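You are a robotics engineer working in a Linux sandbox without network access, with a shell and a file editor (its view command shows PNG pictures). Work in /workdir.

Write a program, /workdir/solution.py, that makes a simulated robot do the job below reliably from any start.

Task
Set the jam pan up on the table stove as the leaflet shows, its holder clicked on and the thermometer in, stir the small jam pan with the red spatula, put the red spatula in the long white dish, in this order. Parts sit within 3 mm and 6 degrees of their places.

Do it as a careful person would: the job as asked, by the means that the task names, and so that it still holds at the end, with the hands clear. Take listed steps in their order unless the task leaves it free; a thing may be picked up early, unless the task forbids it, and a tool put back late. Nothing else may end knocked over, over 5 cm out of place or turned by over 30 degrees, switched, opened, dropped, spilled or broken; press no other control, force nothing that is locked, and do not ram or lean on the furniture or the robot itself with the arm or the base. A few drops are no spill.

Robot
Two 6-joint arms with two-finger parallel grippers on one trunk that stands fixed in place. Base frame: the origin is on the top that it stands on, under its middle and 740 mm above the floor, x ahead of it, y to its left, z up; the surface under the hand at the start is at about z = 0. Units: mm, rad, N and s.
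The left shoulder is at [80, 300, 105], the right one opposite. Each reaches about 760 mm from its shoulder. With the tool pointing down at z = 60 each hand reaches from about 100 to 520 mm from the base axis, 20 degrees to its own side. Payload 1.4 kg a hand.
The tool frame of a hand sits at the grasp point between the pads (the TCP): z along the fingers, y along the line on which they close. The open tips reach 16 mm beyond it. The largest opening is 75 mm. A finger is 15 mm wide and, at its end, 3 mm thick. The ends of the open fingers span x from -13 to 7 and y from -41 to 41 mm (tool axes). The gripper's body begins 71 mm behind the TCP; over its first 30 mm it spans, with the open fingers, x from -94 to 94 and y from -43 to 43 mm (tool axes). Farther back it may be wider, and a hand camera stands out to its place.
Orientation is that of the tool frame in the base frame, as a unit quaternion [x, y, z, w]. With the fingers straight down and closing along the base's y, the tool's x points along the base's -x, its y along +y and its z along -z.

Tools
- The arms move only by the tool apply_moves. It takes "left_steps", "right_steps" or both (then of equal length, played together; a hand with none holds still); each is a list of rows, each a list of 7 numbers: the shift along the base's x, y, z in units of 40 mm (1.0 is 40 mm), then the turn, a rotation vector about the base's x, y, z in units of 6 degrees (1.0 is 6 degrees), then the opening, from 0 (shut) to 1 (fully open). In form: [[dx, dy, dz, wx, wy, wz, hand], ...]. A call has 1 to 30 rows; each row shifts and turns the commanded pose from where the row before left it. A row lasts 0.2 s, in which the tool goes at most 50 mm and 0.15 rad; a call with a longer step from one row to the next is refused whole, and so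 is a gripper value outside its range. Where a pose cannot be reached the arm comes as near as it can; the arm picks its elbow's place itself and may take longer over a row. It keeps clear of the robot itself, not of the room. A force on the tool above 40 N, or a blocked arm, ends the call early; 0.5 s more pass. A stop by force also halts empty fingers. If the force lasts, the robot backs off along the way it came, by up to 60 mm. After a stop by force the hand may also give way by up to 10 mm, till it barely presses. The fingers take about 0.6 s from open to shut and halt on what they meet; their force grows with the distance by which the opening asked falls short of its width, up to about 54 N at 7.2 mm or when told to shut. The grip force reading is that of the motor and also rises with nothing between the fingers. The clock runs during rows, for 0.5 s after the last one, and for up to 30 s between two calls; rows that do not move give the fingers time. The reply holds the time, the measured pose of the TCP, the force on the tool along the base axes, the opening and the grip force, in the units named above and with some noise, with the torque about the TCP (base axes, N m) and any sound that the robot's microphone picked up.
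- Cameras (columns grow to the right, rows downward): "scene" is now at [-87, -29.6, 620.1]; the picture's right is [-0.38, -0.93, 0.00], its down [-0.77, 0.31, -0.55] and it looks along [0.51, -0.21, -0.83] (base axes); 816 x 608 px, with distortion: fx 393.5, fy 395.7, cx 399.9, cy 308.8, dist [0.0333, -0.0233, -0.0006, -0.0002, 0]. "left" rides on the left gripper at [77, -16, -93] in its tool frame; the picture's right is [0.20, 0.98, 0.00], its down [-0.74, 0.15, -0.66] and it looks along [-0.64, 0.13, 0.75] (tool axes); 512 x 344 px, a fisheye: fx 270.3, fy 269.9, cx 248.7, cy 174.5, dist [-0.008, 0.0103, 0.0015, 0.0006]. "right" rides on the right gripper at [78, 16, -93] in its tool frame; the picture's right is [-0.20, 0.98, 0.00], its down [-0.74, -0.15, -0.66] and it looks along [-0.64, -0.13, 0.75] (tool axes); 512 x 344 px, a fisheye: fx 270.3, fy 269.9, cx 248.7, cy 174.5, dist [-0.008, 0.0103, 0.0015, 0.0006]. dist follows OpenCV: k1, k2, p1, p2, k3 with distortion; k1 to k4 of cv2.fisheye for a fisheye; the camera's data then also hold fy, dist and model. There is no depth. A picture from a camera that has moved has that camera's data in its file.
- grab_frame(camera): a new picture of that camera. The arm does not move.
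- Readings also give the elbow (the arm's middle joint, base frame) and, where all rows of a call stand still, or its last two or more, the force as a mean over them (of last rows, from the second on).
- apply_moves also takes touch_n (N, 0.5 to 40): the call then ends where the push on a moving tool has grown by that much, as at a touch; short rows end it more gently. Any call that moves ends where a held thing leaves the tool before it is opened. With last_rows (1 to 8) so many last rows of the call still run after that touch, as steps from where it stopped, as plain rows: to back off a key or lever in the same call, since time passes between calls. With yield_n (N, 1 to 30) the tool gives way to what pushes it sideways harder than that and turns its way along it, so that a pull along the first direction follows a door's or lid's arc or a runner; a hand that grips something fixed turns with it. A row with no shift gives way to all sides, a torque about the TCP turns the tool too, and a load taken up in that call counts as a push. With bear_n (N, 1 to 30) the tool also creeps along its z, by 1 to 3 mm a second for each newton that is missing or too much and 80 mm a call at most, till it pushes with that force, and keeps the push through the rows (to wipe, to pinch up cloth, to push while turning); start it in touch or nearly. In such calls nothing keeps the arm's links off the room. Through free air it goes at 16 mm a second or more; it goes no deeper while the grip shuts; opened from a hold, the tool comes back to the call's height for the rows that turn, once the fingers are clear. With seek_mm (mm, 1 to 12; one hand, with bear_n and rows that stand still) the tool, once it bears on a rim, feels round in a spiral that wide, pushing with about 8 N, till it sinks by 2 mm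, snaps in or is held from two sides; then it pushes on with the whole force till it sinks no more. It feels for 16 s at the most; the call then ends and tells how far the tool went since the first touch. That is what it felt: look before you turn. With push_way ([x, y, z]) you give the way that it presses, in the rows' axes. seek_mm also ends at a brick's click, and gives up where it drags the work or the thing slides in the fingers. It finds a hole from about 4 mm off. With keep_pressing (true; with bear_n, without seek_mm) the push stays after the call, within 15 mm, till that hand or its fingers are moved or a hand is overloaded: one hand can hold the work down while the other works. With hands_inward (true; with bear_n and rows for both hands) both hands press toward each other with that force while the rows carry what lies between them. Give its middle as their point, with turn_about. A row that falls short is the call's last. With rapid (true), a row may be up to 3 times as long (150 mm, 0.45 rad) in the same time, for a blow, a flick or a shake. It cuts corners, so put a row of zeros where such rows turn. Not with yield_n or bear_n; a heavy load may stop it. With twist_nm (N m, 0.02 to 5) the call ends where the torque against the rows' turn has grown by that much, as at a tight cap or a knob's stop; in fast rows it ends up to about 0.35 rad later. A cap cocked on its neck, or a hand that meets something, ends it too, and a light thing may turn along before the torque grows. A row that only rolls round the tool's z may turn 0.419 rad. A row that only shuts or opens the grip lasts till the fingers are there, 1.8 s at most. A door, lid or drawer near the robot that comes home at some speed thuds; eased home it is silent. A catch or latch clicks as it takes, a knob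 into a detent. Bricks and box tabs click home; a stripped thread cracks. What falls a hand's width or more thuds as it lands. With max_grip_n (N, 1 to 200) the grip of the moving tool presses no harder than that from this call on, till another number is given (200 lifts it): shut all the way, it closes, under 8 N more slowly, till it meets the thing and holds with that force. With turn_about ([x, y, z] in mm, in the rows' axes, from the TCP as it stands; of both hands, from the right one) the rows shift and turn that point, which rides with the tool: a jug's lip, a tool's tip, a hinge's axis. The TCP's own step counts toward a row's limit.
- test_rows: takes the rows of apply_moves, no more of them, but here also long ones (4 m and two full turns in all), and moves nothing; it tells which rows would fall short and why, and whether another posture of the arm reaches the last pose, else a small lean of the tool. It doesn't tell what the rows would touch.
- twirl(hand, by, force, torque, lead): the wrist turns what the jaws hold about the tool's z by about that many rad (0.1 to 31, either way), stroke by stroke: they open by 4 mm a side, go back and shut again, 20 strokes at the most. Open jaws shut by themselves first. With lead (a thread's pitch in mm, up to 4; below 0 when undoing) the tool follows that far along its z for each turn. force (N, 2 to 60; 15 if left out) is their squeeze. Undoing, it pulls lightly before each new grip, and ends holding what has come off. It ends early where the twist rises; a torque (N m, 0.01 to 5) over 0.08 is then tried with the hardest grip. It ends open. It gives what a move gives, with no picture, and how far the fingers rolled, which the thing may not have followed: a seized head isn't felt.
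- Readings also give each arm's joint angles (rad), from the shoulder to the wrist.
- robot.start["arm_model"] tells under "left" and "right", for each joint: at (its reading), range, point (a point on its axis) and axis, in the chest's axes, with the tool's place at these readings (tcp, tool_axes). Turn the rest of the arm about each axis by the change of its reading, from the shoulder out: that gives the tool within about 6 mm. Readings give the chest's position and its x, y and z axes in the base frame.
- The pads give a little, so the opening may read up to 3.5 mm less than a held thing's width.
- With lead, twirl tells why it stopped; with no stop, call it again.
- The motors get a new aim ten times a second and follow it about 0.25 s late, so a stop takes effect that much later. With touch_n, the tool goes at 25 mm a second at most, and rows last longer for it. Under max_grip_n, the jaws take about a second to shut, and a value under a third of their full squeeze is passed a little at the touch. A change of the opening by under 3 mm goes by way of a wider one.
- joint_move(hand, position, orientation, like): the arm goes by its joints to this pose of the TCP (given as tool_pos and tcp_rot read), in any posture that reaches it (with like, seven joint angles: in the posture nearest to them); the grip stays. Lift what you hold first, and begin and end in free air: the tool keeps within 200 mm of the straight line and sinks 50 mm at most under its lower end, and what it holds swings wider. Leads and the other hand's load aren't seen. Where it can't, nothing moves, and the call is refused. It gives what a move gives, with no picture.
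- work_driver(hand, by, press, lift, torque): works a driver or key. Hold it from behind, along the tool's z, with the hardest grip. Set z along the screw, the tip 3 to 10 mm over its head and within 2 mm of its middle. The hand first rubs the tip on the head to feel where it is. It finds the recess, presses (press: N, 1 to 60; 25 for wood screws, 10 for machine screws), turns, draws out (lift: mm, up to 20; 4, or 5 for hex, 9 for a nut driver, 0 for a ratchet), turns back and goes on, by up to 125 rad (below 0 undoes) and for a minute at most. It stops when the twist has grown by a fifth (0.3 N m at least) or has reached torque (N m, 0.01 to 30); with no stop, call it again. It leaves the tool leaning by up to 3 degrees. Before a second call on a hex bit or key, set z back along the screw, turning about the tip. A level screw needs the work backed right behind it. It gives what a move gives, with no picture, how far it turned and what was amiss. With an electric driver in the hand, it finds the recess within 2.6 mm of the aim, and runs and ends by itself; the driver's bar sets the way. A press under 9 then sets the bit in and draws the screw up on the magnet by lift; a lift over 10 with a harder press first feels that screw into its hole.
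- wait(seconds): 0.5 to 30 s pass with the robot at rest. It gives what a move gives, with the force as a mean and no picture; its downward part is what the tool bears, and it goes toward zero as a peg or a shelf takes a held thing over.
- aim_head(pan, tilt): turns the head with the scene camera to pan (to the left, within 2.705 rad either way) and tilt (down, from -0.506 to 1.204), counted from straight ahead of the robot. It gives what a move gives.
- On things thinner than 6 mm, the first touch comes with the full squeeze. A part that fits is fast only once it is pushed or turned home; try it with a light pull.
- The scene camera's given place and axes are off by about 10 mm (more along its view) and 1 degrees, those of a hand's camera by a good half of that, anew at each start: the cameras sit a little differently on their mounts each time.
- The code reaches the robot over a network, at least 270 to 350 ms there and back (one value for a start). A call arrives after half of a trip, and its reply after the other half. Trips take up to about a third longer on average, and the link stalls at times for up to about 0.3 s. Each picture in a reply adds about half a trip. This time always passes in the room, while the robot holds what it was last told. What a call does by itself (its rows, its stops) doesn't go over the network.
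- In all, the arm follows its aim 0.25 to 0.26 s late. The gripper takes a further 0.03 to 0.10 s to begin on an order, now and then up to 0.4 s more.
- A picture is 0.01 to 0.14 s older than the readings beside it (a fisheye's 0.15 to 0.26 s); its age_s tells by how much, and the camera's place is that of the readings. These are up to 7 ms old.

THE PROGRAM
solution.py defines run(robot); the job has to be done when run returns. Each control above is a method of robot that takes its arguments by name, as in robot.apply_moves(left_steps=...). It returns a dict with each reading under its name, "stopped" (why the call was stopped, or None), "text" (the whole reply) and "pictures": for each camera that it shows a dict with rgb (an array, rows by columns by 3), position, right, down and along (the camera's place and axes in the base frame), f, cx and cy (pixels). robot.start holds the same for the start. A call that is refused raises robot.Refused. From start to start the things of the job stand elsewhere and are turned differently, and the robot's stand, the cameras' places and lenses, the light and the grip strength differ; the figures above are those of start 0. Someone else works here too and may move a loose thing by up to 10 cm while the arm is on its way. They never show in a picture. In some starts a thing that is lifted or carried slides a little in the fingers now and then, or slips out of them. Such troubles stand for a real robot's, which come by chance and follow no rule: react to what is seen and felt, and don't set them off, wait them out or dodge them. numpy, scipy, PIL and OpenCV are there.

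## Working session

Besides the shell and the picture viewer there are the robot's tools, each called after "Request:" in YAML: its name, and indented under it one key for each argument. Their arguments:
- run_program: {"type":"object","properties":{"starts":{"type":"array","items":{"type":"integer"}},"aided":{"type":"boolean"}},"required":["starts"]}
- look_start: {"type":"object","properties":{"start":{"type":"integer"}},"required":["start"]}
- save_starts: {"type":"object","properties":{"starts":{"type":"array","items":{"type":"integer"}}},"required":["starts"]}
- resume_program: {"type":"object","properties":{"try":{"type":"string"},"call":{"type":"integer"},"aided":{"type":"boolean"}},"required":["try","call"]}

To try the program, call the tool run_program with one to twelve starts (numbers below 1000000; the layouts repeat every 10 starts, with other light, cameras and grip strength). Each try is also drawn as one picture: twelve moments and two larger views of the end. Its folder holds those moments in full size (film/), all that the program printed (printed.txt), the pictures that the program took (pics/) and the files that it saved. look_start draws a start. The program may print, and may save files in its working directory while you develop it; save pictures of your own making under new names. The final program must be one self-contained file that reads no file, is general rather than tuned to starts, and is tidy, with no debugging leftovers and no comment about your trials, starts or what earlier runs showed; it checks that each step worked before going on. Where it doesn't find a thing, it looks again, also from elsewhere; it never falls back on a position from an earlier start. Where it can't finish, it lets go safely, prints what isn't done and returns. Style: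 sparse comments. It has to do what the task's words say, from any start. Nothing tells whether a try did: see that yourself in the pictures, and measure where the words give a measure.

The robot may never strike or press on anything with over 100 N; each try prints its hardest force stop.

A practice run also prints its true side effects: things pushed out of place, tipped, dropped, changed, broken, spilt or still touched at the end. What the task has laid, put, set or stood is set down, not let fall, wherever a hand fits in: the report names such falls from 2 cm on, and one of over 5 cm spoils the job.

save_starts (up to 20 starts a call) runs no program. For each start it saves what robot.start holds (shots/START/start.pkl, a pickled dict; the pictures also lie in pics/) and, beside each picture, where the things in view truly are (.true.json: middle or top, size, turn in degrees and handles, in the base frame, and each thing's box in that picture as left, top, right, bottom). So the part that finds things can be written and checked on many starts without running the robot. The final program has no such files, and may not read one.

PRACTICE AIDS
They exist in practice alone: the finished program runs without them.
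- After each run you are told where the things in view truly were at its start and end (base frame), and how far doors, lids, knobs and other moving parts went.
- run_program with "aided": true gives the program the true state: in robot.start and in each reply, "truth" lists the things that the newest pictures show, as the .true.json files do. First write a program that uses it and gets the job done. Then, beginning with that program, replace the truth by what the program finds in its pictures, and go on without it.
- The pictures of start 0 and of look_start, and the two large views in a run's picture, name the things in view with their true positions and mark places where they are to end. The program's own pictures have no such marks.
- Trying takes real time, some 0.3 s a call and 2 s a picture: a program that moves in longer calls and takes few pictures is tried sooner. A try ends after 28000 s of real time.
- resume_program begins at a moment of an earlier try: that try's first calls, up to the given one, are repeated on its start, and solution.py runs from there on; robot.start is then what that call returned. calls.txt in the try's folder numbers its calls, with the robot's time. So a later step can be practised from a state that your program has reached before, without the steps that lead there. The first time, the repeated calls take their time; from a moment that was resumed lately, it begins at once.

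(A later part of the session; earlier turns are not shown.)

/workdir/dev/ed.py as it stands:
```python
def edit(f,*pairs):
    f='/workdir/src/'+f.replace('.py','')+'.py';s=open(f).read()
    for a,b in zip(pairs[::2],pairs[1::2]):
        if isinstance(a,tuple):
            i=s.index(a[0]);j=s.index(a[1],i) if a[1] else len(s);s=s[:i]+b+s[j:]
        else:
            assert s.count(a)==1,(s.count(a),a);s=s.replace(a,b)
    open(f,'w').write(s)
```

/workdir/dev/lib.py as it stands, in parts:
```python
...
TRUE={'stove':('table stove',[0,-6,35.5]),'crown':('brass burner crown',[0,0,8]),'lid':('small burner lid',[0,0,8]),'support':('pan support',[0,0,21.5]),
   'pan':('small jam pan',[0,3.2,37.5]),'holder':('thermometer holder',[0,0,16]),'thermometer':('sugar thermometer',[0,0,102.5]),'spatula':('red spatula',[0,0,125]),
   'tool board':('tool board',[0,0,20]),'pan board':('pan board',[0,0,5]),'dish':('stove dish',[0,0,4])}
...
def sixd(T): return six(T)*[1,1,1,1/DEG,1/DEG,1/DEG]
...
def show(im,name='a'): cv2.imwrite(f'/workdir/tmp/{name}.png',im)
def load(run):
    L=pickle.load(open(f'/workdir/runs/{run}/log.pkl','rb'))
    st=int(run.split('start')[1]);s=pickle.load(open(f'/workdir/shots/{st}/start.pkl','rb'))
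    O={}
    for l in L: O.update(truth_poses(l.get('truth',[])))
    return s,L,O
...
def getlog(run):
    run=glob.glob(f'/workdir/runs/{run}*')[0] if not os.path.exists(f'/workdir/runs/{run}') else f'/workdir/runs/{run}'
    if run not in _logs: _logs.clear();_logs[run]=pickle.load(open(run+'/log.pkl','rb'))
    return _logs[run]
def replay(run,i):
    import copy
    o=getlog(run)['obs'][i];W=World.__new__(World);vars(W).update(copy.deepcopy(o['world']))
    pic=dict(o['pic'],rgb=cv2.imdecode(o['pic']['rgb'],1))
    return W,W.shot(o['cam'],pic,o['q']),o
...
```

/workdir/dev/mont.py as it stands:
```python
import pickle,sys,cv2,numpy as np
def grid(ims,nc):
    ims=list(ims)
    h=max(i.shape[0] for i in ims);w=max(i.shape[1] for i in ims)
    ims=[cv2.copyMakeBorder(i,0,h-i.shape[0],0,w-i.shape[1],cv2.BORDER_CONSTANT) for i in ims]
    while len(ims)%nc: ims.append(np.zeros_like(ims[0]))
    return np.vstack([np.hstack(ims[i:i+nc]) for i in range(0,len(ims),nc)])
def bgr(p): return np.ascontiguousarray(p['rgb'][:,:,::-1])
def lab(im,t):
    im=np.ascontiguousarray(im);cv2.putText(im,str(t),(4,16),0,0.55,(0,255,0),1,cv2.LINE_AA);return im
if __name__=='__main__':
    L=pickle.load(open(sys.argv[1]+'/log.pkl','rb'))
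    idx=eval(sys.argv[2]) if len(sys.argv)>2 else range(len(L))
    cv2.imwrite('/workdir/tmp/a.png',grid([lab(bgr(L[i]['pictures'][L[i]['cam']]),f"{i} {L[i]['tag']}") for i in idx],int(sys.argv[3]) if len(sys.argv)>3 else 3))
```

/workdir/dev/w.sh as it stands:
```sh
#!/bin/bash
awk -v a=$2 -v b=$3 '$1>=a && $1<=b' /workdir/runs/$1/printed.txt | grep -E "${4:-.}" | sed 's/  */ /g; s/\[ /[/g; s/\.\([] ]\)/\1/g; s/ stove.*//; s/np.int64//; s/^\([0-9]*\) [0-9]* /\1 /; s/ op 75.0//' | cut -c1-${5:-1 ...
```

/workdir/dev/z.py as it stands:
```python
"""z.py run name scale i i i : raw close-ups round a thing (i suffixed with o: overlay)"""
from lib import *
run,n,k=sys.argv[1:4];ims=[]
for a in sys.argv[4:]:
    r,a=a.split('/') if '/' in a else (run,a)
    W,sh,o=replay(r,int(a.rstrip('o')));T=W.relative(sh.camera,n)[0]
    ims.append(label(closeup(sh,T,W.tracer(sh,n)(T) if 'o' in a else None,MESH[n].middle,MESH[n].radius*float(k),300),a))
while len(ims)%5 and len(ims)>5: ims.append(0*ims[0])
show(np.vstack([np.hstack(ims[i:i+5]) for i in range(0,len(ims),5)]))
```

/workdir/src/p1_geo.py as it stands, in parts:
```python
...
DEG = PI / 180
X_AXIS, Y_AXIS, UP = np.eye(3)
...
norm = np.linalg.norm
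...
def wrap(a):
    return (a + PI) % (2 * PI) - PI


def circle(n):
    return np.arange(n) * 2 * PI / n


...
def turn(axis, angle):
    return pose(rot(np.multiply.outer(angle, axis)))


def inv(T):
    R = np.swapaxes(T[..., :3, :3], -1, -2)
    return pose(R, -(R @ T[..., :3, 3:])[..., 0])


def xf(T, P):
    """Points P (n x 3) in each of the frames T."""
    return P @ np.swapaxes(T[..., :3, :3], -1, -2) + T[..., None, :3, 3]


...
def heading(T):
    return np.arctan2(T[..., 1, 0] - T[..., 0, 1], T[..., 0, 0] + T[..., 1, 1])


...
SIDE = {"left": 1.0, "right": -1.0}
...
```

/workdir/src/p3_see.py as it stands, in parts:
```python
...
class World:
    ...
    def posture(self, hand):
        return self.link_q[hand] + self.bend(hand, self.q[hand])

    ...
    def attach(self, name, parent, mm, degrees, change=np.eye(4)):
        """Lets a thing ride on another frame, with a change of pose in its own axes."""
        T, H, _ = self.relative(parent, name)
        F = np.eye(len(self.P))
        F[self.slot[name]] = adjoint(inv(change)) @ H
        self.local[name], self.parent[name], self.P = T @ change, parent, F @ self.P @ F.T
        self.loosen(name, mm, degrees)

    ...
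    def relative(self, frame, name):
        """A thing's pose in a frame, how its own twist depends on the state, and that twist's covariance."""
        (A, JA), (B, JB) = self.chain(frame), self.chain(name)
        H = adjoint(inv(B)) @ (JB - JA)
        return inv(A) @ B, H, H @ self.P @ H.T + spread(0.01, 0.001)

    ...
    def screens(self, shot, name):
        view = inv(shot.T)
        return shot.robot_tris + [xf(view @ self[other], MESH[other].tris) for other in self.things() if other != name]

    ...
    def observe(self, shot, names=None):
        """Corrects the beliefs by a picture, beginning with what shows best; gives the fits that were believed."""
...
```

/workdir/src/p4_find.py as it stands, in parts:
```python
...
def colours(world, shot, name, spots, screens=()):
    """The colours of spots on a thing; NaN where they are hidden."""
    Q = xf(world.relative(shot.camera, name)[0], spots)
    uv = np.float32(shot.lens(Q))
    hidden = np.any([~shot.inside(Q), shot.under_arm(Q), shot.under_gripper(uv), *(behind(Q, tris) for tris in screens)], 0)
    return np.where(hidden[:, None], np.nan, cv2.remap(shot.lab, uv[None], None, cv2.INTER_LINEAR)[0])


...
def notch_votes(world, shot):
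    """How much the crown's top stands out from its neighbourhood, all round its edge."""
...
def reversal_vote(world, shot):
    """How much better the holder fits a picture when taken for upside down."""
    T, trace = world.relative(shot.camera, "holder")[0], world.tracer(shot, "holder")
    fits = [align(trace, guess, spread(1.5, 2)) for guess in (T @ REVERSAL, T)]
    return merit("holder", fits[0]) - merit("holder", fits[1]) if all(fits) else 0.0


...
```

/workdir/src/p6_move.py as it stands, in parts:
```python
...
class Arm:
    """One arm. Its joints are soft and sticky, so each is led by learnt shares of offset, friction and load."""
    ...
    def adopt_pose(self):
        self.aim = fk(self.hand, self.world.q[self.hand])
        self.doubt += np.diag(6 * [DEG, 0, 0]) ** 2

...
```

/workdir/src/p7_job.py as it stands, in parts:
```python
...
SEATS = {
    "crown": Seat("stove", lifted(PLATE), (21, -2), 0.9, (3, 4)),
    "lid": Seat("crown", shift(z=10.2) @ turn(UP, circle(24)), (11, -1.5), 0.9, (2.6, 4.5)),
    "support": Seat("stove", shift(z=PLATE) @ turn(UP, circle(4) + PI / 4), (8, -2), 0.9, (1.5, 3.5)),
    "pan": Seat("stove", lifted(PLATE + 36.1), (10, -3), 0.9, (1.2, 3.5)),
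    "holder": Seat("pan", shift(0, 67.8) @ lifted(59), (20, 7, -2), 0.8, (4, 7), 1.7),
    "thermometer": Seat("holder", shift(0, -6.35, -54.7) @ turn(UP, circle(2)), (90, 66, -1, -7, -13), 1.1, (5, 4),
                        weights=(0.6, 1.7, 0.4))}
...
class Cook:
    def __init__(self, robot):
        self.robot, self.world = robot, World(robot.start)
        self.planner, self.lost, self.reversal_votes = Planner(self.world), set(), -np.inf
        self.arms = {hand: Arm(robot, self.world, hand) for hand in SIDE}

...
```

```bash
cd /workdir; cat src/p1_geo.py
```

```text
"""Sets up the table stove with its jam pan, stirs the jam and lays the spatula in the dish.

Lengths are in mm and angles in rad; poses are 4 x 4 matrices in the base frame.
"""
import re
from collections import Counter, namedtuple
from contextlib import suppress
from copy import deepcopy
from functools import partial
from itertools import chain, product

import cv2
import numpy as np
from scipy.ndimage import gaussian_filter1d, maximum_filter1d
from scipy.sparse.csgraph import dijkstra
from scipy.spatial.transform import Rotation
from scipy.stats import gmean

PI = np.pi
DEG = PI / 180
X_AXIS, Y_AXIS, UP = np.eye(3)
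RANDOM = np.random.default_rng(0)
norm = np.linalg.norm


# Geometry

def unit(v):
    v = np.asarray(v, float)
    return v / (norm(v, axis=-1, keepdims=True) + 1e-12)


def wrap(a):
    return (a + PI) % (2 * PI) - PI


def circle(n):
    return np.arange(n) * 2 * PI / n


def rot(v):
    v = np.array(v, float)
    return Rotation.from_rotvec(v.reshape(-1, 3)).as_matrix().reshape(v.shape + (3,))


def pose(R=np.eye(3), p=(0, 0, 0)):
    T = np.zeros(np.broadcast_shapes(np.shape(R)[:-2], np.shape(p)[:-1]) + (4, 4))
    T[..., :3, :3], T[..., :3, 3], T[..., 3, 3] = R, p, 1
    return T


def shift(x=0.0, y=0.0, z=0.0):
    return pose(p=np.stack(np.broadcast_arrays(x, y, z), -1))


def turn(axis, angle):
    return pose(rot(np.multiply.outer(angle, axis)))


def inv(T):
    R = np.swapaxes(T[..., :3, :3], -1, -2)
    return pose(R, -(R @ T[..., :3, 3:])[..., 0])


def xf(T, P):
    """Points P (n x 3) in each of the frames T."""
    return P @ np.swapaxes(T[..., :3, :3], -1, -2) + T[..., None, :3, 3]


def apart(A, B, points, metric=np.eye(3)):
    return norm((xf(A, points) - xf(B, points)) @ metric, axis=-1).max(-1)


def twist(x):
    return pose(rot(x[..., 3:]), x[..., :3])


def six(T):
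    return np.r_[T[:3, 3], Rotation.from_matrix(T[:3, :3]).as_rotvec()]


def adjoint(T):
    R = T[:3, :3]
    return np.block([[R, np.cross(T[:3, 3], R.T).T], [np.zeros((3, 3)), R]])


def heading(T):
    return np.arctan2(T[..., 1, 0] - T[..., 0, 1], T[..., 0, 0] + T[..., 1, 1])


def spread(mm, degrees):
    return np.diag(np.r_[np.broadcast_to(mm, 3), np.broadcast_to(degrees, 3) * DEG] ** 2)


# The arms

SIDE = {"left": 1.0, "right": -1.0}
OTHER = {"left": "right", "right": "left"}
Q_LOW = np.array([-2.583, -1.536, 0.035, -1.536, 0.2, -2.059])
Q_HIGH = np.array([3.019, 2.059, 2.65, 1.536, 2.94, 2.059])
BACKLASH = np.radians([0.2, 0.04, 0.02, 0.06, 0.14, 0.17])
TOOL_OFFSET, TOOL_NOISE = shift(-0.9), spread(0.8, 0.2)
LINK_WEIGHTS = [(1, 12.8, [0, 0, 132]), (2, 9.8, [120, 0, 55]), (3, 4.4, [60, 0, 5]), (4, 3.9, [35, 0, 0]),
                (5, 6.4, [85, 0, -15])]
MOUNT = {"left": pose(rot(np.radians([-34.34, -28.04, 74.67])), [77.5, -16, -93.2]),
         "right": pose(rot(np.radians([-29.51, -36.3, 96.8])), [77.5, 16, -93.2])}


def read_joints(reply, hand):
    return np.delete(reply[hand + "_joint angles"], 2)


def joint_axes(hand):
    s = SIDE[hand]
    return np.array([-s * UP, Y_AXIS, Y_AXIS, Y_AXIS, s * UP, -s * X_AXIS])


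def link_frames(hand, q):
    offsets = [[60, 300 * SIDE[hand], 105], [20, 0, 0], [0, 0, 264], [245, 0, 60], [74, 0, 0], [0, 0, 0]]
    angles = q - np.array([0, 0, PI / 2, 0, PI / 2, 0])
    frames = [np.eye(4)]
    for i, axis in enumerate(joint_axes(hand)):
        frames.append(frames[-1] @ pose(rot(angles[..., i, None] * axis), offsets[i]))
    return frames[1:] + [frames[-1] @ shift(166.3, 0, -44) @ turn(Y_AXIS, PI / 2)]


def fk(hand, q):
    return link_frames(hand, q)[-1]


def ik(hand, T):
    """Joint angles for tool poses, and how much nearer or farther the wrist could be."""
    s, R = SIDE[hand], T[..., :3, :3]
    wrist = T[..., :3, 3] - 44 * R[..., 0] - 166.3 * R[..., 2] - [60, 300 * s, 105]
    yaw, radius = np.arctan2(wrist[..., 1], wrist[..., 0]), np.hypot(wrist[..., 0], wrist[..., 1])
    cos, sin = np.cos(yaw)[..., None], np.sin(yaw)[..., None]
    ahead, across = cos * R[..., 0, :] + sin * R[..., 1, :], cos * R[..., 1, :] - sin * R[..., 0, :]
    pitch = np.arctan2(-R[..., 2, 2], ahead[..., 2])
    x, z = radius - 20 - 74 * np.cos(pitch), wrist[..., 2] + 74 * np.sin(pitch)
    a, b, d = 264.0, np.hypot(245, 60), np.hypot(x, z)
    lean = np.arctan2(x, z) - np.arccos(np.clip((a * a + d * d - b * b) / (2 * a * d), -1, 1))
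    fore = np.arctan2(a * np.cos(lean) - z, x - a * np.sin(lean)) + np.arctan2(60, 245)
    q = np.stack([-s * yaw, lean, fore - lean + PI / 2, wrap(pitch - fore),
                  PI / 2 + s * np.arcsin(np.clip(across[..., 2], -1, 1)),
                  -s * np.arctan2(across[..., 0], across[..., 1])], -1)
    return q, np.minimum(a + b - 4 - d, radius - 70)


def joint_twists(hand, frames):
    frames = np.array(frames[:6])
    axes = np.einsum("ijk,ik->ij", frames[:, :3, :3], joint_axes(hand))
    return np.c_[np.cross(frames[:, :3, 3], axes), axes].T


def torques(hand, q, weights):
    """Joint torques in N m from weights, each given as link, newtons and place on that link."""
    frames = link_frames(hand, q)
    twists = joint_twists(hand, frames)
    return sum(-newtons * np.r_[UP, np.cross(xf(frames[link], np.array(at))[0], UP)] @ twists * (np.arange(6) <= link)
               for link, newtons, at in weights) / 1000


def own_load(hand, q):
    return torques(hand, q, LINK_WEIGHTS) - [0, 5, 5.3, 0.5, 0, 0]


def finger_back(z):
    return -5.8 - 0.888 * (14.8 - z)


def finger_thickness(z):
    return np.interp(z, [-53.3, -11.8, 14.8], [24.7, 7.5, 2.7])


def finger_balls(opening):
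    return np.array([(x, side * (opening / 2 + y), z, 0.5)
                     for z, n in ((15.5, 2), (6, 3), (-6, 3), (-20, 3), (-36, 4), (-53, 4))
                     for x in np.linspace(finger_back(z), 7, n) for y in (0, finger_thickness(z)) for side in (1, -1)])


def palm_balls(hand):
    y = -18 * SIDE[hand]
    return np.array([(x, y, -82, 23) for x, y in product((-72, -40, -8), (-38, 0, 38))]
                    + [(-44, 0, -125, 32), (-44, 0, -166, 34), (85, y, -102, 20), (55, y * 0.7, -110, 12),
                       (25, y * 0.4, -116, 12), (0, y * 0.2, -120, 12)], float)


def arm_balls(hand, q, carried):
    """Balls (x, y, z, radius) that cover an arm, followed by those that its tool carries."""
    frames = link_frames(hand, q)
    groups = [(1, np.array([(0, 0, z, 38) for z in (0, 55, 110, 165, 215)] + [(0, 0, 264, 50)])),
              (2, np.array([(45, 0, 50, 50), (100, 0, 60, 42), (150, 0, 60, 40), (200, 0, 60, 40), (245, 0, 60, 42)])),
              (3, np.array([(35, 0, 0, 36), (74, 0, 40, 40)])), (6, np.r_[palm_balls(hand), carried])]
    return np.concatenate([xf_balls(frames[i], balls) for i, balls in groups], -2)


def dots(P):
    return np.concatenate([P, 0 * P[..., :1]], -1)


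def xf_balls(T, balls):
    centres = xf(T, balls[..., :3])
    return np.concatenate([centres, np.broadcast_to(balls[..., 3:], centres[..., :1].shape)], -1)


def ball_gap(a, b):
    """The least distance between two sets of balls."""
    p, q = a[..., :3], np.swapaxes(b[..., :3], -1, -2)
    squares = np.sum(p * p, -1, keepdims=True) + np.sum(q * q, -2, keepdims=True) - 2 * p @ q
    return (np.abs(squares) ** 0.5 - a[..., 3:] - b[..., None, :, 3]).min((-1, -2))
```

```bash
cd /workdir/dev; for r in 030_start151:r 030_start153:r 030_start155:l 030_start157:l 029_start145:l 026_start125:l 026_start126:l; do d=${r%:*}; h=${r#*:}; echo $d; awk -v h="go $h" '/TEXT stopped/&&!f{f=1; print prev; print substr($0,1,330)} index($0,h){prev=$0; if(f&&n<2){print; n++}}' ../runs/$d/printed.txt | sed 's/  */ /g' | cut -c1-100; done; grep -m1 "was blocked" ../runs/030_start157/printed.txt
```

```text
030_start151
60 134 go r 5 [259. 21. 130.] off [-0.1 0.4 0.9] F [-2. 1. -4.] op 72.6
71 150 TEXT stopped in row 1 (left hand): the held thing left the tool; the commanded pose is now th
75 161 go r 15 [290. 257. 131.] off [ 1.1 0.1 -10.3] F [-4. -5. -2.] op 72.6
79 170 go r 14 [298. 82. 360.] off [ 0.2 -1. -7. ] F [ 0. 0. -3.] op 72.6
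030_start153
67 150 go r 10 [ 297. -159. 379.] off [-2.3 -1.4 3.9] F [-0. 1. -1.] op 72.8
68 153 TEXT stopped in row 9 (left hand): the held thing left the tool; the commanded pose is now th
73 165 go r 10 [261. -6. 185.] off [ 5. 1.5 -1.9] F [1. 0. 3.] op 72.8
78 180 go r 13 [398. 151. 216.] off [-0.6 -1.5 -1.3] F [-5. -4. -3.] op 72.8
030_start155
30 76 go l 6 [178. 213. 262.] off [0.8 0.7 1.5] F [ 0. -3. -2.] op 74.9
50 110 TEXT stopped in row 8 (right hand): the held thing left the tool; the commanded pose is now t
54 118 go l 8 [330. 64. 138.] off [ 3.8 0.8 -1.6] F [-0. 2. 1.] op 74.9
70 143 go l 8 [389. 239. 289.] off [ 3.3 -1.4 -3.8] F [ 0. -0. -3.] op 74.9
030_start157
18 57 go l 7 [180. 177. 141.] off [-1.4 0.3 -0.5] F [1. 1. 1.] op 75.1
58 125 TEXT stopped in row 9 (right hand): the held thing left the tool; the commanded pose is now t
62 136 go l 17 [ 484. -205. 156.] off [ 0.9 0.6 -1.4] F [-7. 6. -1.] op 75.1
67 148 go l 15 [280. 221. 391.] off [1.3 5.5 1.7] F [ 1. -1. 3.] op 75.1
029_start145
280 590 go l 11 [357. 62. 296.] off [ 3.8 -4.6 2.2] F [ 3. -2. 4.] op 74.6
288 604 TEXT stopped in row 6 (right hand): the held thing left the tool; the commanded pose is now 
292 613 go l 11 [ 304. -245. 131.] off [ 6. -8.4 0.8] F [-4. 8. -2.] op 74.6
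297 638 go l 12 [228. 58. 403.] off [ 1.6 -7.6 0.6] F [ 0. -2. 3.] op 74.6
026_start125
179 330 go l 12 [143. 130. 250.] off [ 1.8 -0.4 0.8] F [2. 1. 3.] op 74.8
193 358 TEXT stopped in row 1 (right hand): the held thing left the tool; the commanded pose is now 
197 368 go l 14 [ 304. -270. 122.] off [-6.4 -2.8 -0.2] F [-4. 5. -0.] op 74.8
202 387 go l 13 [201. 25. 450.] off [-0.5 3.2 0.4] F [-1. -2. 4.] op 74.8
026_start126
69 141 go l 7 [281. 191. 367.] off [-0.8 8.7 -1.4] F [-1. -2. -3.] op 75.0
116 220 TEXT stopped in row 1 (right hand): the held thing left the tool; the commanded pose is now 
119 226 go l 7 [307. 244. 291.] off [-2. -0.2 -7.8] F [-1. -1. 2.] op 75.0
124 236 go l 12 [505. 143. 169.] off [-1.2 -2.1 1. ] F [-8. 3. -5.] op 75.0
395 767   TEXT stopped in row 16 (right hand): the arm was blocked; the commanded pose is now the measured one stopped in row 16 (right hand): the arm was blocked; the commanded pose is now the measured one
```

```bash
cd /workdir/dev; cat > cy.py <<'E'
from lib import *
n='crown'
for d in sorted(d for p in sys.argv[1:] for d in glob.glob('/workdir/runs/'+p+'*')):
    run=os.path.basename(d);L=getlog(run)['obs'];end=pickle.load(open(d+'/state_lid.pkl','rb'))[3];out=[]
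    for i,o in enumerate(L):
        if o['n']>end or n not in o.get('names',[]): continue
        W,sh,o=replay(run,i);s=W.observe(sh,o['names']);t=[t for t in o['truth'] if 'crown' in t['name']][0]
        v=notch_votes(W,sh);k=v.argmax();a,b,c=v[[k-1,k,(k+1)%72]];p=wrap((k+.5*(a-c)/(a-2*b+c-1e-9))*5*DEG)/DEG
        out.append('%d%s%s %+.0f (%+.0f:%.0f)'%(i,o['cam'][0],{None:'','stove':'S'}.get(W.parent[n],'H'),wrap(t['yaw']*DEG-heading(W[n]))/DEG,p,b))
    print(run[-3:],' | '.join(out))
E
python cy.py 030_start150 030_start151 030_start152 030_start154 027_start138
```

```text
138 9r +0 (+29:11) | 10r +0 (+0:7) | 11r +0 (+1:6) | 12rH +0 (-1:8) | 18r -15 (-16:14) | 19r +0 (-1:16) | 20r +0 (-0:9) | 21r +0 (+1:6) | 22r -0 (+0:7) | 31r -19 (-19:12) | 32r +1 (+1:20) | 33r +0 (+0:16) | 34r +0 (-0:11) | 35rH -1 (-32:8) | 36rH -3 (+137:3) | 37rH -3 (+137:3) | 38rH -9 (+138:1) | 39rS -9 (+142:11)
150 9r -1 (-0:21) | 10r -1 (-0:9) | 11r -1 (+0:7) | 12rH -1 (-40:6) | 13rH +0 (+3:18) | 14rH -1 (+4:16) | 15rH -4 (-3:10) | 16rS -4 (-3:16)
151 9r +0 (-0:50) | 10r +0 (-0:42) | 11r +1 (-1:39) | 12rH -0 (-1:37) | 13rH -0 (-0:37) | 14rH -0 (-0:40) | 15rH -0 (+0:39) | 16rS -0 (-2:32)
152 18r -1 (-2:13) | 19r -1 (+2:6) | 20r -1 (+87:5) | 21rH -5 (+143:5) | 22rH -5 (-1:20) | 23rH -5 (-1:16) | 24rH -6 (-1:7) | 25rS -6 (-4:15)
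154 9r -0 (-0:13) | 10r -0 (-65:6) | 11r -0 (-0:6) | 12rH -2 (-65:7) | 13rH -2 (+109:3) | 14rH -2 (-43:2) | 15rH -2 (-44:4) | 16rH -3 (-43:3) | 17rH -2 (-45:4) | 18rH -1 (-65:3) | 19rH -1 (-64:3) | 20rS -1 (-63:9)
```

```bash
cd /workdir/dev; python z.py 027_start138 crown 1.4 34o 35o 37o 38o 39o 030_start152/20o 030_start152/21o 030_start152/22o 030_start152/24o 030_start152/25o 030_start150/14o 030_start150/15o 030_start150/16o 030_start154/20o 030_start151/16o; ./w.sh 027_start138 60 90 "" 110 | tail -22
```

```text
73 PLAN crown ('take', 'right', (17))
74 go r 20 [364 -484 84] off [-1.2 1.4 1 ] F [-4 1 -1]
75 see#32 right crown 1.29/1.00 d1.4
76 go r 4 [365 -485 53] off [0.1 -0.1 -0.3] F [0 -0 2]
77 see#33 right crown 1.18/1.00 d0.5
77 steer 2 calls [-0.2 0 -0.7 -0.1 0.1 0.2]
78 go r 3 [365 -485 29] off [0.2 -0.3 0.4] F [-0 -1 1]
79 see#34 right crown 1.14/1.00 d0.4
79 steer 2 calls [0 0.1 0.3 -0.1 0.2 -0.3]
80 grip right (0, 30) 57.0 27.1
81 go r 5 [365 -484 58] off [-0 -0.2 1.6] F [-0 -0 -4] op 57.0
82 see#35 right crown 1.01/1.00 d1.3
82 PLAN crown ('finish', 'right', (0))
83 go l 17 [332 101 207] off [0.7 -2.8 -4.4] F [2 -2 2]
84 go r 8 [302 -254 109] off [1.4 0.9 0.4] F [4 0 1] op 56.7
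85 see#36 right crown 0.70/1.00 d0.7
86 go r 2 [301 -255 96] off [0.8 -0.4 1.7] F [3 2 0] op 56.7
87 go r 5 [301 -254 95] off [0.1 0.8 1.3] F [-4 -1 -2] op 56.7
88 go r 5 [300 -255 94] off [-0.5 0.3 -0.2] F [-4 -2 -4] op 56.7
89 see#37 right
89 steer 4 calls [-0.2 -0.3 -0.8 -0.1 -0.2 -0.1]
90 go r 5 [299 -256 73] off [-1.2 -0.6 1.8] F [-0 2 6] op 55.5
```

View /workdir/tmp/a.png

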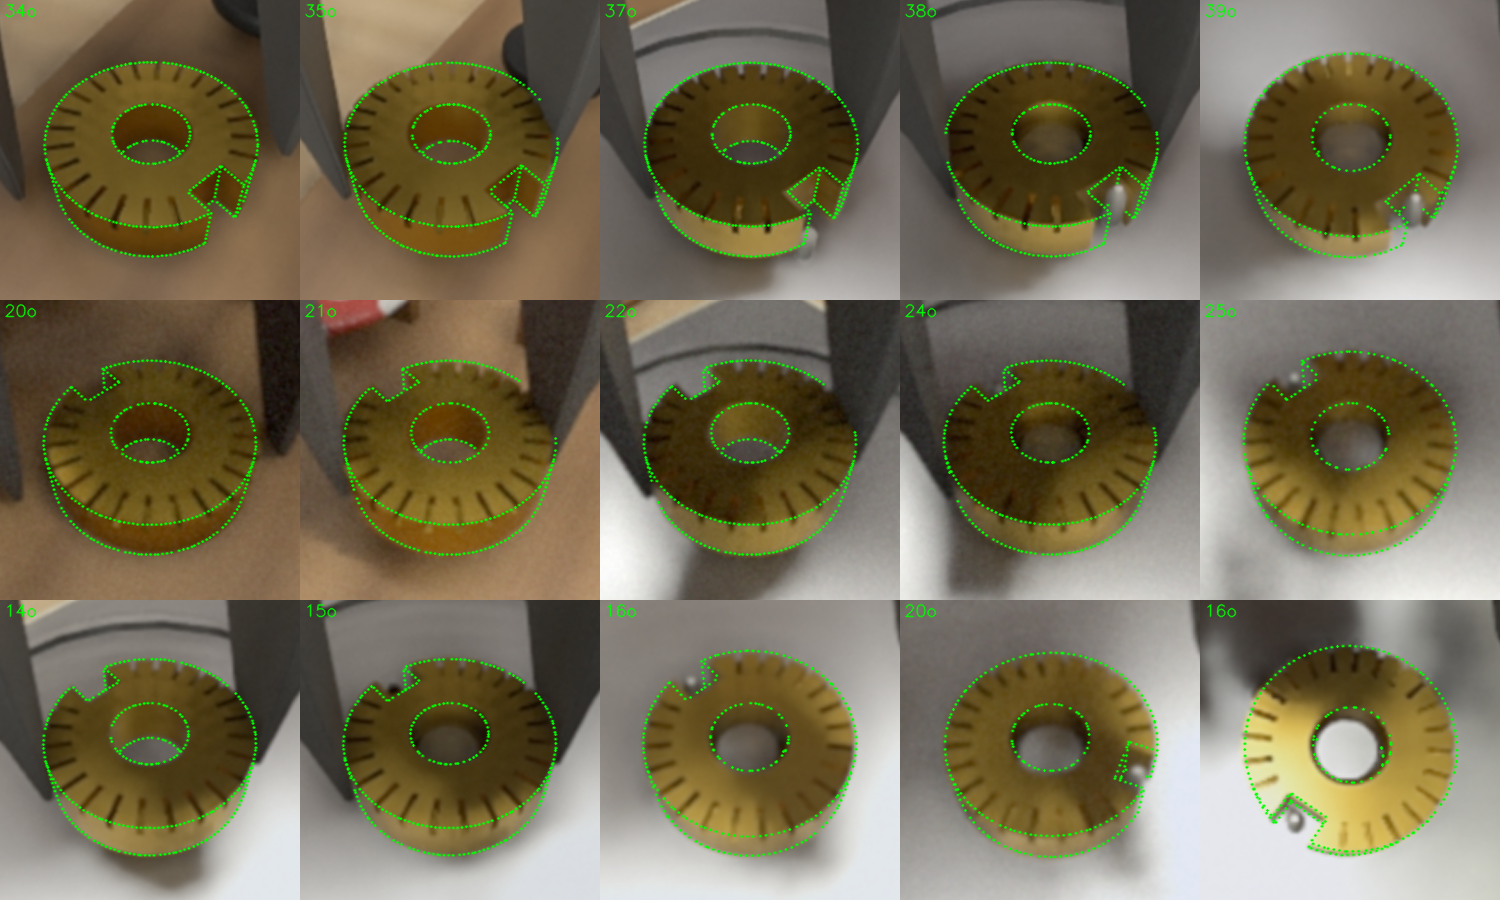

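```bash
cd /workdir/dev; cat > cz.py <<'E'
from lib import *
n='crown';D=[]
A=circle(360);RR=np.arange(19,30,1.)
spots=np.array([(r*np.sin(a),-r*np.cos(a),16.2) for r in RR for a in A])
for d in sorted(d for p in sys.argv[1:] for d in glob.glob('/workdir/runs/'+p+'*')):
    if not os.path.exists(d+'/state_lid.pkl') or not os.path.exists(d+'/log.pkl'): continue
    run=os.path.basename(d);L=getlog(run)['obs'];end=pickle.load(open(d+'/state_lid.pkl','rb'))[3]
    for i,o in enumerate(L):
        t=[t for t in o['truth'] if 'crown' in t['name']]
        if o['n']>end or n not in o.get('names',[]) or not t or o['cam']=='scene': continue
        W,sh,o=replay(run,i);s=W.observe(sh,o['names'])
        if n not in s: continue
        D.append((run,i,W.parent[n],wrap(t[0]['yaw']*DEG-heading(W[n]))/DEG,colours(W,sh,n,spots,W.screens(sh,n)).reshape(len(RR),360,3),norm(W.relative(sh.camera,n)[0][:3,3])))
pickle.dump(D,open('../tmp/cz.pkl','wb'));print(len(D))
im=np.vstack([np.roll(np.nan_to_num(x[4]),180-int(round(x[3])),1) for x in D[::len(D)//28]]).astype(np.float32)
show(cv2.resize((255*cv2.cvtColor(im,cv2.COLOR_Lab2BGR).clip(0,1)**.7).astype(np.uint8),None,fx=3,fy=2.5))
print(sorted(round(x[3]) for x in D if x[2]=='stove'))
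E
python cz.py 030 029 027 025 024 023 022
```

```text
328
[-9, -6, -4, -1, -1, -1, -1, -1, -1, -1, 0, 0, 0, 0, 0, 0, 0, 0, 0, 0, 0, 0, 0, 0, 0, 1, 1, 1, 1, 1, 2, 2]
```

View /workdir/tmp/a.png

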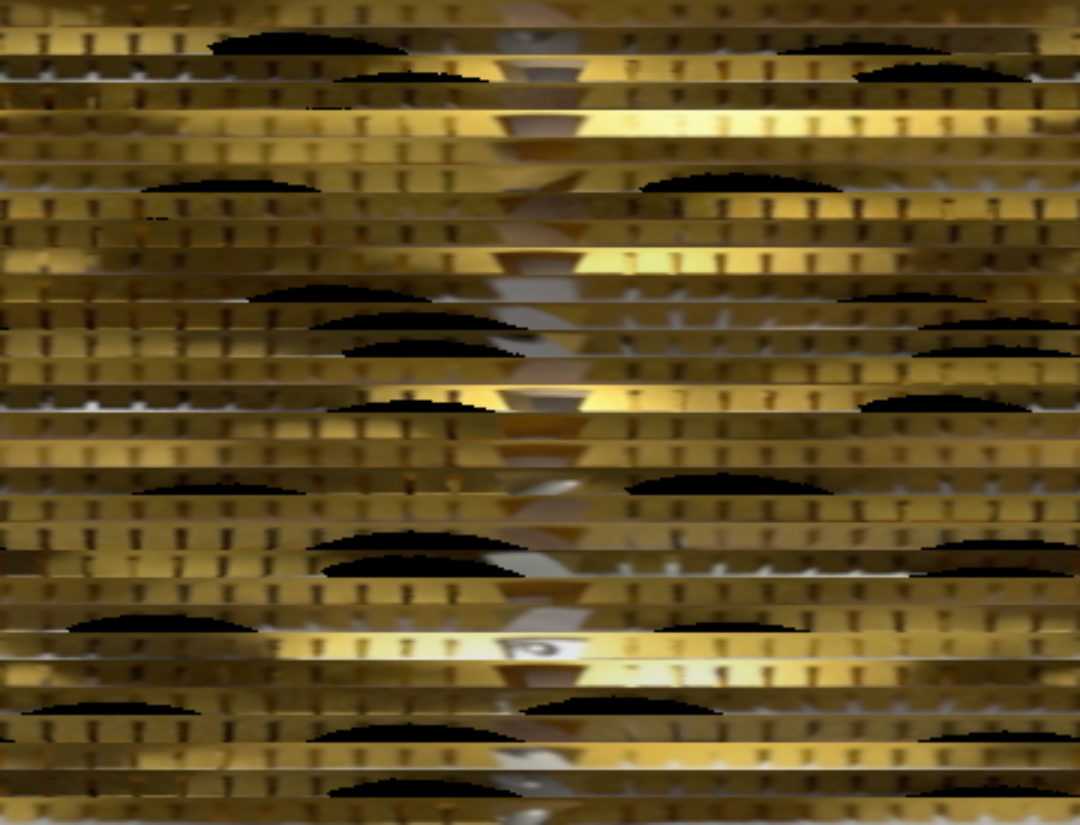

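```bash
cd /workdir/dev; cat > cw.py <<'E'
from lib import *
D=pickle.load(open('../tmp/cz.pkl','rb'))
def ridge(c,k): return np.nan_to_num(np.sum((c-np.roll(c,k,0))*(c-np.roll(c,-k,0)),1)).clip(0)**.5
def est(c,rows,wn,pr,mode):
    c=c[rows].mean(0);t=np.arange(-12,13)
    slot=gaussian_filter1d(ridge(c,4),1,mode='wrap')[t[:,None]+np.arange(30,331,15)].mean(1)
    e=np.nan_to_num(norm(np.roll(c,2,0)-np.roll(c,-2,0),axis=1))
    notch=(e[t+14]*e[t-14])**.5 if mode==0 else (e[t+14]+e[t-14])/2
    s=slot+wn*notch;s=s*(1-(t/pr)**2)
    return t[s.argmax()],slot.max()/(slot.mean()+1e-6)
rng=np.random.default_rng(0)
for rows in ([4,5,6,7],[4,5,6]):
  for mode in (0,1):
    for wn in (0,.03,.06,.12):
        E=[];
        for x in D:
            for off in (0,-9,-5,5,9):
                if abs(x[3])>12: continue
                k=off-int(round(x[3]));r,q=est(np.roll(x[4],k,1),rows,wn,40,mode);E.append((off,r-k-x[3],q,x[2]=='stove'))
        E=np.array(E);g=np.abs(E[:,1])<3
        print(rows,mode,wn,'bad',[int((~g&(np.abs(E[:,0])==o)).sum()) for o in (0,5,9)],'on stove',int((~g&(E[:,3]>0)).sum()),'rms %.2f mean %.2f'%(E[g,1].std(),E[g,1].mean()),np.percentile(E[:,2],[0,2,50]).round(1))
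print([(x[0],x[1],round(x[3]),round(x[5]),*est(x[4],[4,5,6,7],.06,40,0)) for x in D if abs(est(x[4],[4,5,6,7],.06,40,0)[0]-x[3])>2])
E
python cw.py
```

```text
[4, 5, 6, 7] 0 0 bad [0, 4, 212] on stove 15 rms 0.68 mean 0.08 [2.  2.4 2.9]
[4, 5, 6, 7] 0 0.03 bad [0, 4, 123] on stove 11 rms 0.66 mean 0.07 [2.  2.4 2.9]
[4, 5, 6, 7] 0 0.06 bad [0, 6, 105] on stove 10 rms 0.65 mean 0.06 [2.  2.4 2.9]
[4, 5, 6, 7] 0 0.12 bad [0, 10, 106] on stove 9 rms 0.64 mean 0.04 [2.  2.4 2.9]
[4, 5, 6, 7] 1 0 bad [0, 4, 212] on stove 15 rms 0.68 mean 0.08 [2.  2.4 2.9]
[4, 5, 6, 7] 1 0.03 bad [0, 1, 95] on stove 11 rms 0.66 mean 0.07 [2.  2.4 2.9]
[4, 5, 6, 7] 1 0.06 bad [0, 3, 61] on stove 9 rms 0.64 mean 0.05 [2.  2.4 2.9]
[4, 5, 6, 7] 1 0.12 bad [0, 5, 48] on stove 9 rms 0.62 mean 0.04 [2.  2.4 2.9]
[4, 5, 6] 0 0 bad [0, 4, 199] on stove 14 rms 0.65 mean 0.05 [2.  2.4 2.9]
[4, 5, 6] 0 0.03 bad [0, 4, 92] on stove 11 rms 0.65 mean 0.05 [2.  2.4 2.9]
[4, 5, 6] 0 0.06 bad [0, 6, 63] on stove 10 rms 0.65 mean 0.05 [2.  2.4 2.9]
[4, 5, 6] 0 0.12 bad [0, 7, 59] on stove 11 rms 0.64 mean 0.04 [2.  2.4 2.9]
[4, 5, 6] 1 0 bad [0, 4, 199] on stove 14 rms 0.65 mean 0.05 [2.  2.4 2.9]
[4, 5, 6] 1 0.03 bad [0, 4, 82] on stove 11 rms 0.64 mean 0.04 [2.  2.4 2.9]
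[4, 5, 6] 1 0.06 bad [0, 4, 43] on stove 11 rms 0.64 mean 0.04 [2.  2.4 2.9]
[4, 5, 6] 1 0.12 bad [0, 7, 32] on stove 11 rms 0.63 mean 0.04 [2.  2.4 2.9]
[('027_start134', 20, -29, 179, np.int64(1), np.float32(4.0630975)), ('027_start138', 18, -16, 161, np.int64(0), np.float32(4.177964)), ('027_start138', 31, -19, 224, np.int64(-5), np.float32(2.5995493))]
```

```bash
cd /workdir/dev; cat > cw.py <<'E'
from lib import *
from scipy.ndimage import uniform_filter1d,median_filter
D=pickle.load(open('../tmp/cz.pkl','rb'))
def ridge(c,w,k):
    c=np.mean([np.roll(c,j,0) for j in range(-w,w+1)],0)
    return np.nan_to_num(np.sum((c-np.roll(c,k,0))*(c-np.roll(c,-k,0)),1)).clip(0)**.5
def est(c,wn,mode):
    c=c[[4,5,6]].mean(0);t=np.arange(-12,13)
    slot=ridge(c,1,4)[t[:,None]+np.arange(30,331,15)].mean(1)
    if mode==0: notch=ridge(c,10,25)[t]
    if mode==1: notch=ridge(c,5,20)[t]
    if mode==2:
        e=np.nan_to_num(norm(np.roll(c,2,0)-np.roll(c,-2,0),axis=1));notch=e[t[:,None]+[-14,14]].mean(1)-2*e[t[:,None]+np.r_[19:25,-24:-18]].mean(1)
    if mode==3:
        d=np.nan_to_num(norm(c-median_filter(np.nan_to_num(c),(81,1),mode='wrap'),axis=1));notch=uniform_filter1d(d,27,mode='wrap')[t]
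    if mode==4:
        a,b,m=c[t-20][:,None],c[t+20][:,None],c[t[:,None]+np.arange(-12,13)];notch=np.nan_to_num(np.fmin(norm(m-a,axis=2),norm(m-b,axis=2))).mean(1)
    s=slot+wn*notch;s=s*(1-(t/40)**2)
    return t[s.argmax()]
for mode in range(5):
    for wn in (.06,.12,.25):
        E=[];
        for x in D:
            for off in (0,-9,-5,5,9):
                if abs(x[3])>12: continue
                k=off-int(round(x[3]));r=est(np.roll(x[4],k,1),wn,mode);E.append((off,r-k-x[3],0,x[2]=='stove'))
        E=np.array(E);g=np.abs(E[:,1])<3
        print(mode,wn,'bad',[int((~g&(np.abs(E[:,0])==o)).sum()) for o in (0,5,9)],'on stove',int((~g&(E[:,3]>0)).sum()),'rms %.2f mean %.2f'%(E[g,1].std(),E[g,1].mean()))
E
python cw.py
```

```text
0 0.06 bad [0, 4, 99] on stove 1 rms 0.66 mean 0.05
0 0.12 bad [0, 7, 97] on stove 0 rms 0.66 mean 0.05
0 0.25 bad [0, 11, 104] on stove 0 rms 0.67 mean 0.05
1 0.06 bad [0, 6, 103] on stove 1 rms 0.66 mean 0.04
1 0.12 bad [0, 13, 102] on stove 0 rms 0.66 mean 0.05
1 0.25 bad [0, 30, 107] on stove 0 rms 0.67 mean 0.05
2 0.06 bad [0, 1, 20] on stove 2 rms 0.66 mean 0.03
2 0.12 bad [0, 2, 11] on stove 2 rms 0.65 mean 0.03
2 0.25 bad [0, 1, 8] on stove 1 rms 0.63 mean 0.02
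3 0.06 bad [0, 0, 101] on stove 4 rms 0.66 mean 0.02
3 0.12 bad [0, 1, 90] on stove 3 rms 0.66 mean 0.02
3 0.25 bad [0, 12, 97] on stove 4 rms 0.66 mean 0.02
4 0.06 bad [0, 2, 29] on stove 1 rms 0.66 mean 0.03
4 0.12 bad [0, 1, 21] on stove 0 rms 0.66 mean 0.03
4 0.25 bad [0, 7, 19] on stove 0 rms 0.66 mean 0.03
```

```bash
cd /workdir/dev; cat > e.py <<'E'
from ed import edit
edit('p1_geo','[-2.583, -1.536, 0.035, -1.536, 0.2, -2.059]','[-2.583, -1.536, 0.45, -1.536, 0.2, -2.059]',
'Q_LOW = ','# The lower limits keep the elbow from snapping through its stretched posture.\nQ_LOW = ')
edit('p4_find',('def notch_votes','def turn_votes'),'''def crown_rim(world, shot, count, asides):
    """The colour of the crown's top at so many places round its edge."""
    spots = np.concatenate(xf(turn(UP, circle(count)), np.array(list(product(asides, (-23, -24, -25), [16.3])))))
    return colours(world, shot, "crown", spots, world.screens(shot, "crown")).reshape(count, -1, 3).mean(1)


def ridges(ring, reach):
    """How much each colour of a ring stands out from those on both sides of it."""
    product = np.sum((ring - np.roll(ring, reach, 0)) * (ring - np.roll(ring, -reach, 0)), 1)
    return gaussian_filter1d(np.nan_to_num(product).clip(0) ** 0.5, 1, mode="wrap")


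def crown_twist(world, shot):
    """By its slots and its notch: how far the crown has rolled from where it is believed to be."""
    ring, turns = crown_rim(world, shot, 360, [0]), np.arange(-17, 18)[:, None]
    slots = ridges(ring, 4)[turns + np.arange(30, 331, 15)].mean(1)
    if np.isfinite(ring).mean() < 0.6 or slots.max() < 2 * slots.mean():
        return 0.0
    steps = np.nan_to_num(norm(np.roll(ring, 2, 0) - np.roll(ring, -2, 0), axis=1))
    notch = steps[turns + [-14, 14]].mean(1) - 2 * steps[turns + np.r_[-24:-18, 19:25]].mean(1)
    return DEG * turns[np.argmax((slots + notch / 5) * (1 - (turns[:, 0] / 30) ** 2)), 0]


'''.replace('product = np','heights = np').replace('nan_to_num(product)','nan_to_num(heights)'),
'return notch_votes(world, shot)','return ridges(crown_rim(world, shot, 72, np.linspace(-4.5, 4.5, 13)), 5)')
edit('p6_move','''    def __init__(self, robot, world, hand):
        self.robot, self.world, self.hand = robot, world, hand''','''    def __init__(self, robot, world, hand, arms):
        self.robot, self.world, self.hand, self.arms = robot, world, hand, arms''',
'''            if reply["stopped"]:
                self.adopt_pose()''','''            if reply["stopped"]:
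                for arm in self.arms.values():
                    arm.adopt_pose()''')
edit('p7_job','''        self.arms = {hand: Arm(robot, self.world, hand) for hand in SIDE}
''','''        self.arms = {}
        for hand in SIDE:
            self.arms[hand] = Arm(robot, self.world, hand, self.arms)
''',
('        seen = set()\n        for shot in map','            seen.update(fits)'),'''        world, seen = self.world, set()
        for shot in map(self.snap, cameras):
            fits = world.observe(shot, names)
            if "holder" in fits and self.reversal_votes > -2:
                self.reversal_votes += reversal_vote(world, shot)
            if "crown" in fits and norm(fits["crown"].T[:3, 3]) < 260:
                world.attach("crown", world.parent["crown"], 0, 0, turn(UP, 0.9 * crown_twist(world, shot)))
''')
E
python e.py; cat > cy.py <<'E'
from lib import *
n='crown';E=[]
for d in sorted(d for p in sys.argv[1:] for d in glob.glob('/workdir/runs/'+p+'*')):
    if not os.path.exists(d+'/state_support.pkl') or not os.path.exists(d+'/log.pkl'): continue
    run=os.path.basename(d);L=getlog(run)['obs'];end=pickle.load(open(d+'/state_support.pkl','rb'))[3];out=[]
    for i,o in enumerate(L):
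        t=[t for t in o['truth'] if 'crown' in t['name']]
        if o['n']>end or n not in o.get('names',[]) or not t: continue
        W,sh,o=replay(run,i);s=W.observe(sh,o['names'])
        if n not in s or norm(s[n].T[:3,3])>260: continue
        T=W.local[n]@turn(UP,wrap(t[0]['yaw']*DEG-heading(W[n])))
        for off in (0,-15,-9,-5,5,9,15):
            W.local[n]=T@turn(UP,-off*DEG);r=crown_twist(W,sh)/DEG;E.append((off,r-off,r==0))
            if off==0 and abs(r)>2: print(run,i,r)
E=np.array(E);g=np.abs(E[:,1])<3
print(len(E)//7,'bad',[int((~g&(np.abs(E[:,0])==o)&(E[:,2]==0)).sum()) for o in (0,5,9,15)],'none',[int(((np.abs(E[:,0])==o)&(E[:,2]>0)).sum()) for o in (5,9,15)],E[g,1].std())
E
python cy.py 030 029 027 025 024
```

```text
469 bad [0, 1, 20, 181] none [298, 298, 457] 0.6334693464487049
```

```bash
cd /workdir/dev; sed -i 's/0.9 \* crown_twist/crown_twist/' ../src/p7_job.py; cat > en.py <<'E'
from lib import *
for d in sorted(d for p in sys.argv[1:] for d in glob.glob('/workdir/runs/'+p+'*')):
    if not os.path.exists(d+'/state_lay.pkl') or not os.path.exists(d+'/log.pkl'): continue
    run=os.path.basename(d);W,sh,o=replay(run,-1);t={t['name']:t for t in o['truth']};R=W['stove'][:3,:3]
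    def tr(n): return ((np.array(t[TRUE[n][0]]['centre'])-t['table stove']['centre'])@R+TRUE['stove'][1]-np.array(TRUE[n][1]))[:2].round(1) if t else ''
    print(re.sub(' +',' ',' '.join(map(str,[run[-3:],*[x for n in ('support','pan') for x in (n,W.local[n][:2,3].round(1),tr(n))],'th',sixd(inv(SEATS['thermometer'].poses[int(W.local['thermometer'][0,0]<0)])@W.local['thermometer']).round(1),t and t['sugar thermometer']['tilt'],t and t['thermometer holder']['tilt']]))))
E
python en.py 030 029 027
```

```text
130 support [0.7 1.1] [1.1 1.3] pan [-0. 0.7] [0.4 0.6] th [ 0.2 0.3 -1.5 0.2 0.5 -1. ] 0 0
131 support [1.9 0.6] [2.4 0.7] pan [ 0.1 -0.8] [-0.3 -0.1] th [-0.1 -0.1 -0.2 0.1 0.2 0.3] 0 0
138 support [-0.6 1. ] [-0.3 1.3] pan [ 0.8 -0. ] [ 0.9 -0.1] th [-0.2 -0.3 -2.1 -0.1 0.1 0.7] 0 0
140 support [-0.3 0.4] [0. 0.4] pan [-0.8 0.2] [0.6 0.6] th [-0.6 1. -0.3 -0.4 0. -0.3] 1 0
145 support [0.6 0.6] [1. 0.] pan [1.2 0.5] [ 0.8 -0.1] th [ 1.4 0.8 -0.7 0.4 -0.3 1. ] 0 0
147 support [ 0.7 -0.2] [ 1.8 -0.2] pan [0.5 0.5] [ 1.2 -0.3] th [ 0. 0.8 -1.1 0.2 0.4 -0.6] 0 0
149 support [-0.3 -0.3] [-0.4 -1.2] pan [-0.1 0.2] [ 0.3 -0.4] th [-0.4 0.1 -1.1 -0.2 -0.1 -0.5] 0 0
150 support [-0.6 -0.2] [-0.4 -0.7] pan [0.5 0.2] [0.9 0.2] th [ 1.5 0. -1. 0.2 -0.5 0.4] 0 0
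151 support [-1.4 -1.4] [-1.9 -1.4] pan [-1.3 -0.3] [-0.6 -0.3] th [ 1. 1.5 0. 0.5 -0.5 -0.3] 1 0
152 support [-0.8 0.9] [-0.9 1. ] pan [-0. -1.1] [ 0.2 -1. ] th [ 0.9 -0.4 -1.2 0.1 -0.3 0.2] 0 0
153 support [-0.7 -0.3] [-0.4 -0.1] pan [ 1.4 -0.7] [ 1.6 -0.1] th [ 1.6 -1. -1.2 0.1 -0.3 0.4] 0 0
154 support [-0.1 0.7] [-0.2 1. ] pan [ 0.6 -0.2] [0.6 0.3] th [ 1.2 0.1 -1.1 -0.3 -0.2 0. ] 0 0
155 support [ 0.1 -0.1] [ 0.9 -0.8] pan [1.3 0.3] [1.8 0.3] th [ 1.9 1.2 -0.8 0.2 -0.5 -0.3] 0 0
156 support [-0. -0.9] [-0.2 -1. ] pan [-0.4 -1.9] [-0.7 -1.2] th [-1.1 1.2 -0.9 0.6 0.1 0.6] 1 0
157 support [0.6 0.2] [1.2 1.1] pan [ 0.3 -0.1] [0.7 0.2] th [-0.3 0.6 -0.5 0.2 0.4 -1.3] 0 0
158 support [-0.9 0.2] [-1.4 0.5] pan [ 1. -0.7] [ 0. -1.] th [-0.7 -0.9 -1.2 -0.3 0.3 -0. ] 0 0
159 support [ 0.3 -0.2] [ 0.6 -1.1] pan [0.6 0.6] [1.2 0.5] th [ 0.1 0.5 -1.9 -0.1 -0.1 0.7] 0 0
```

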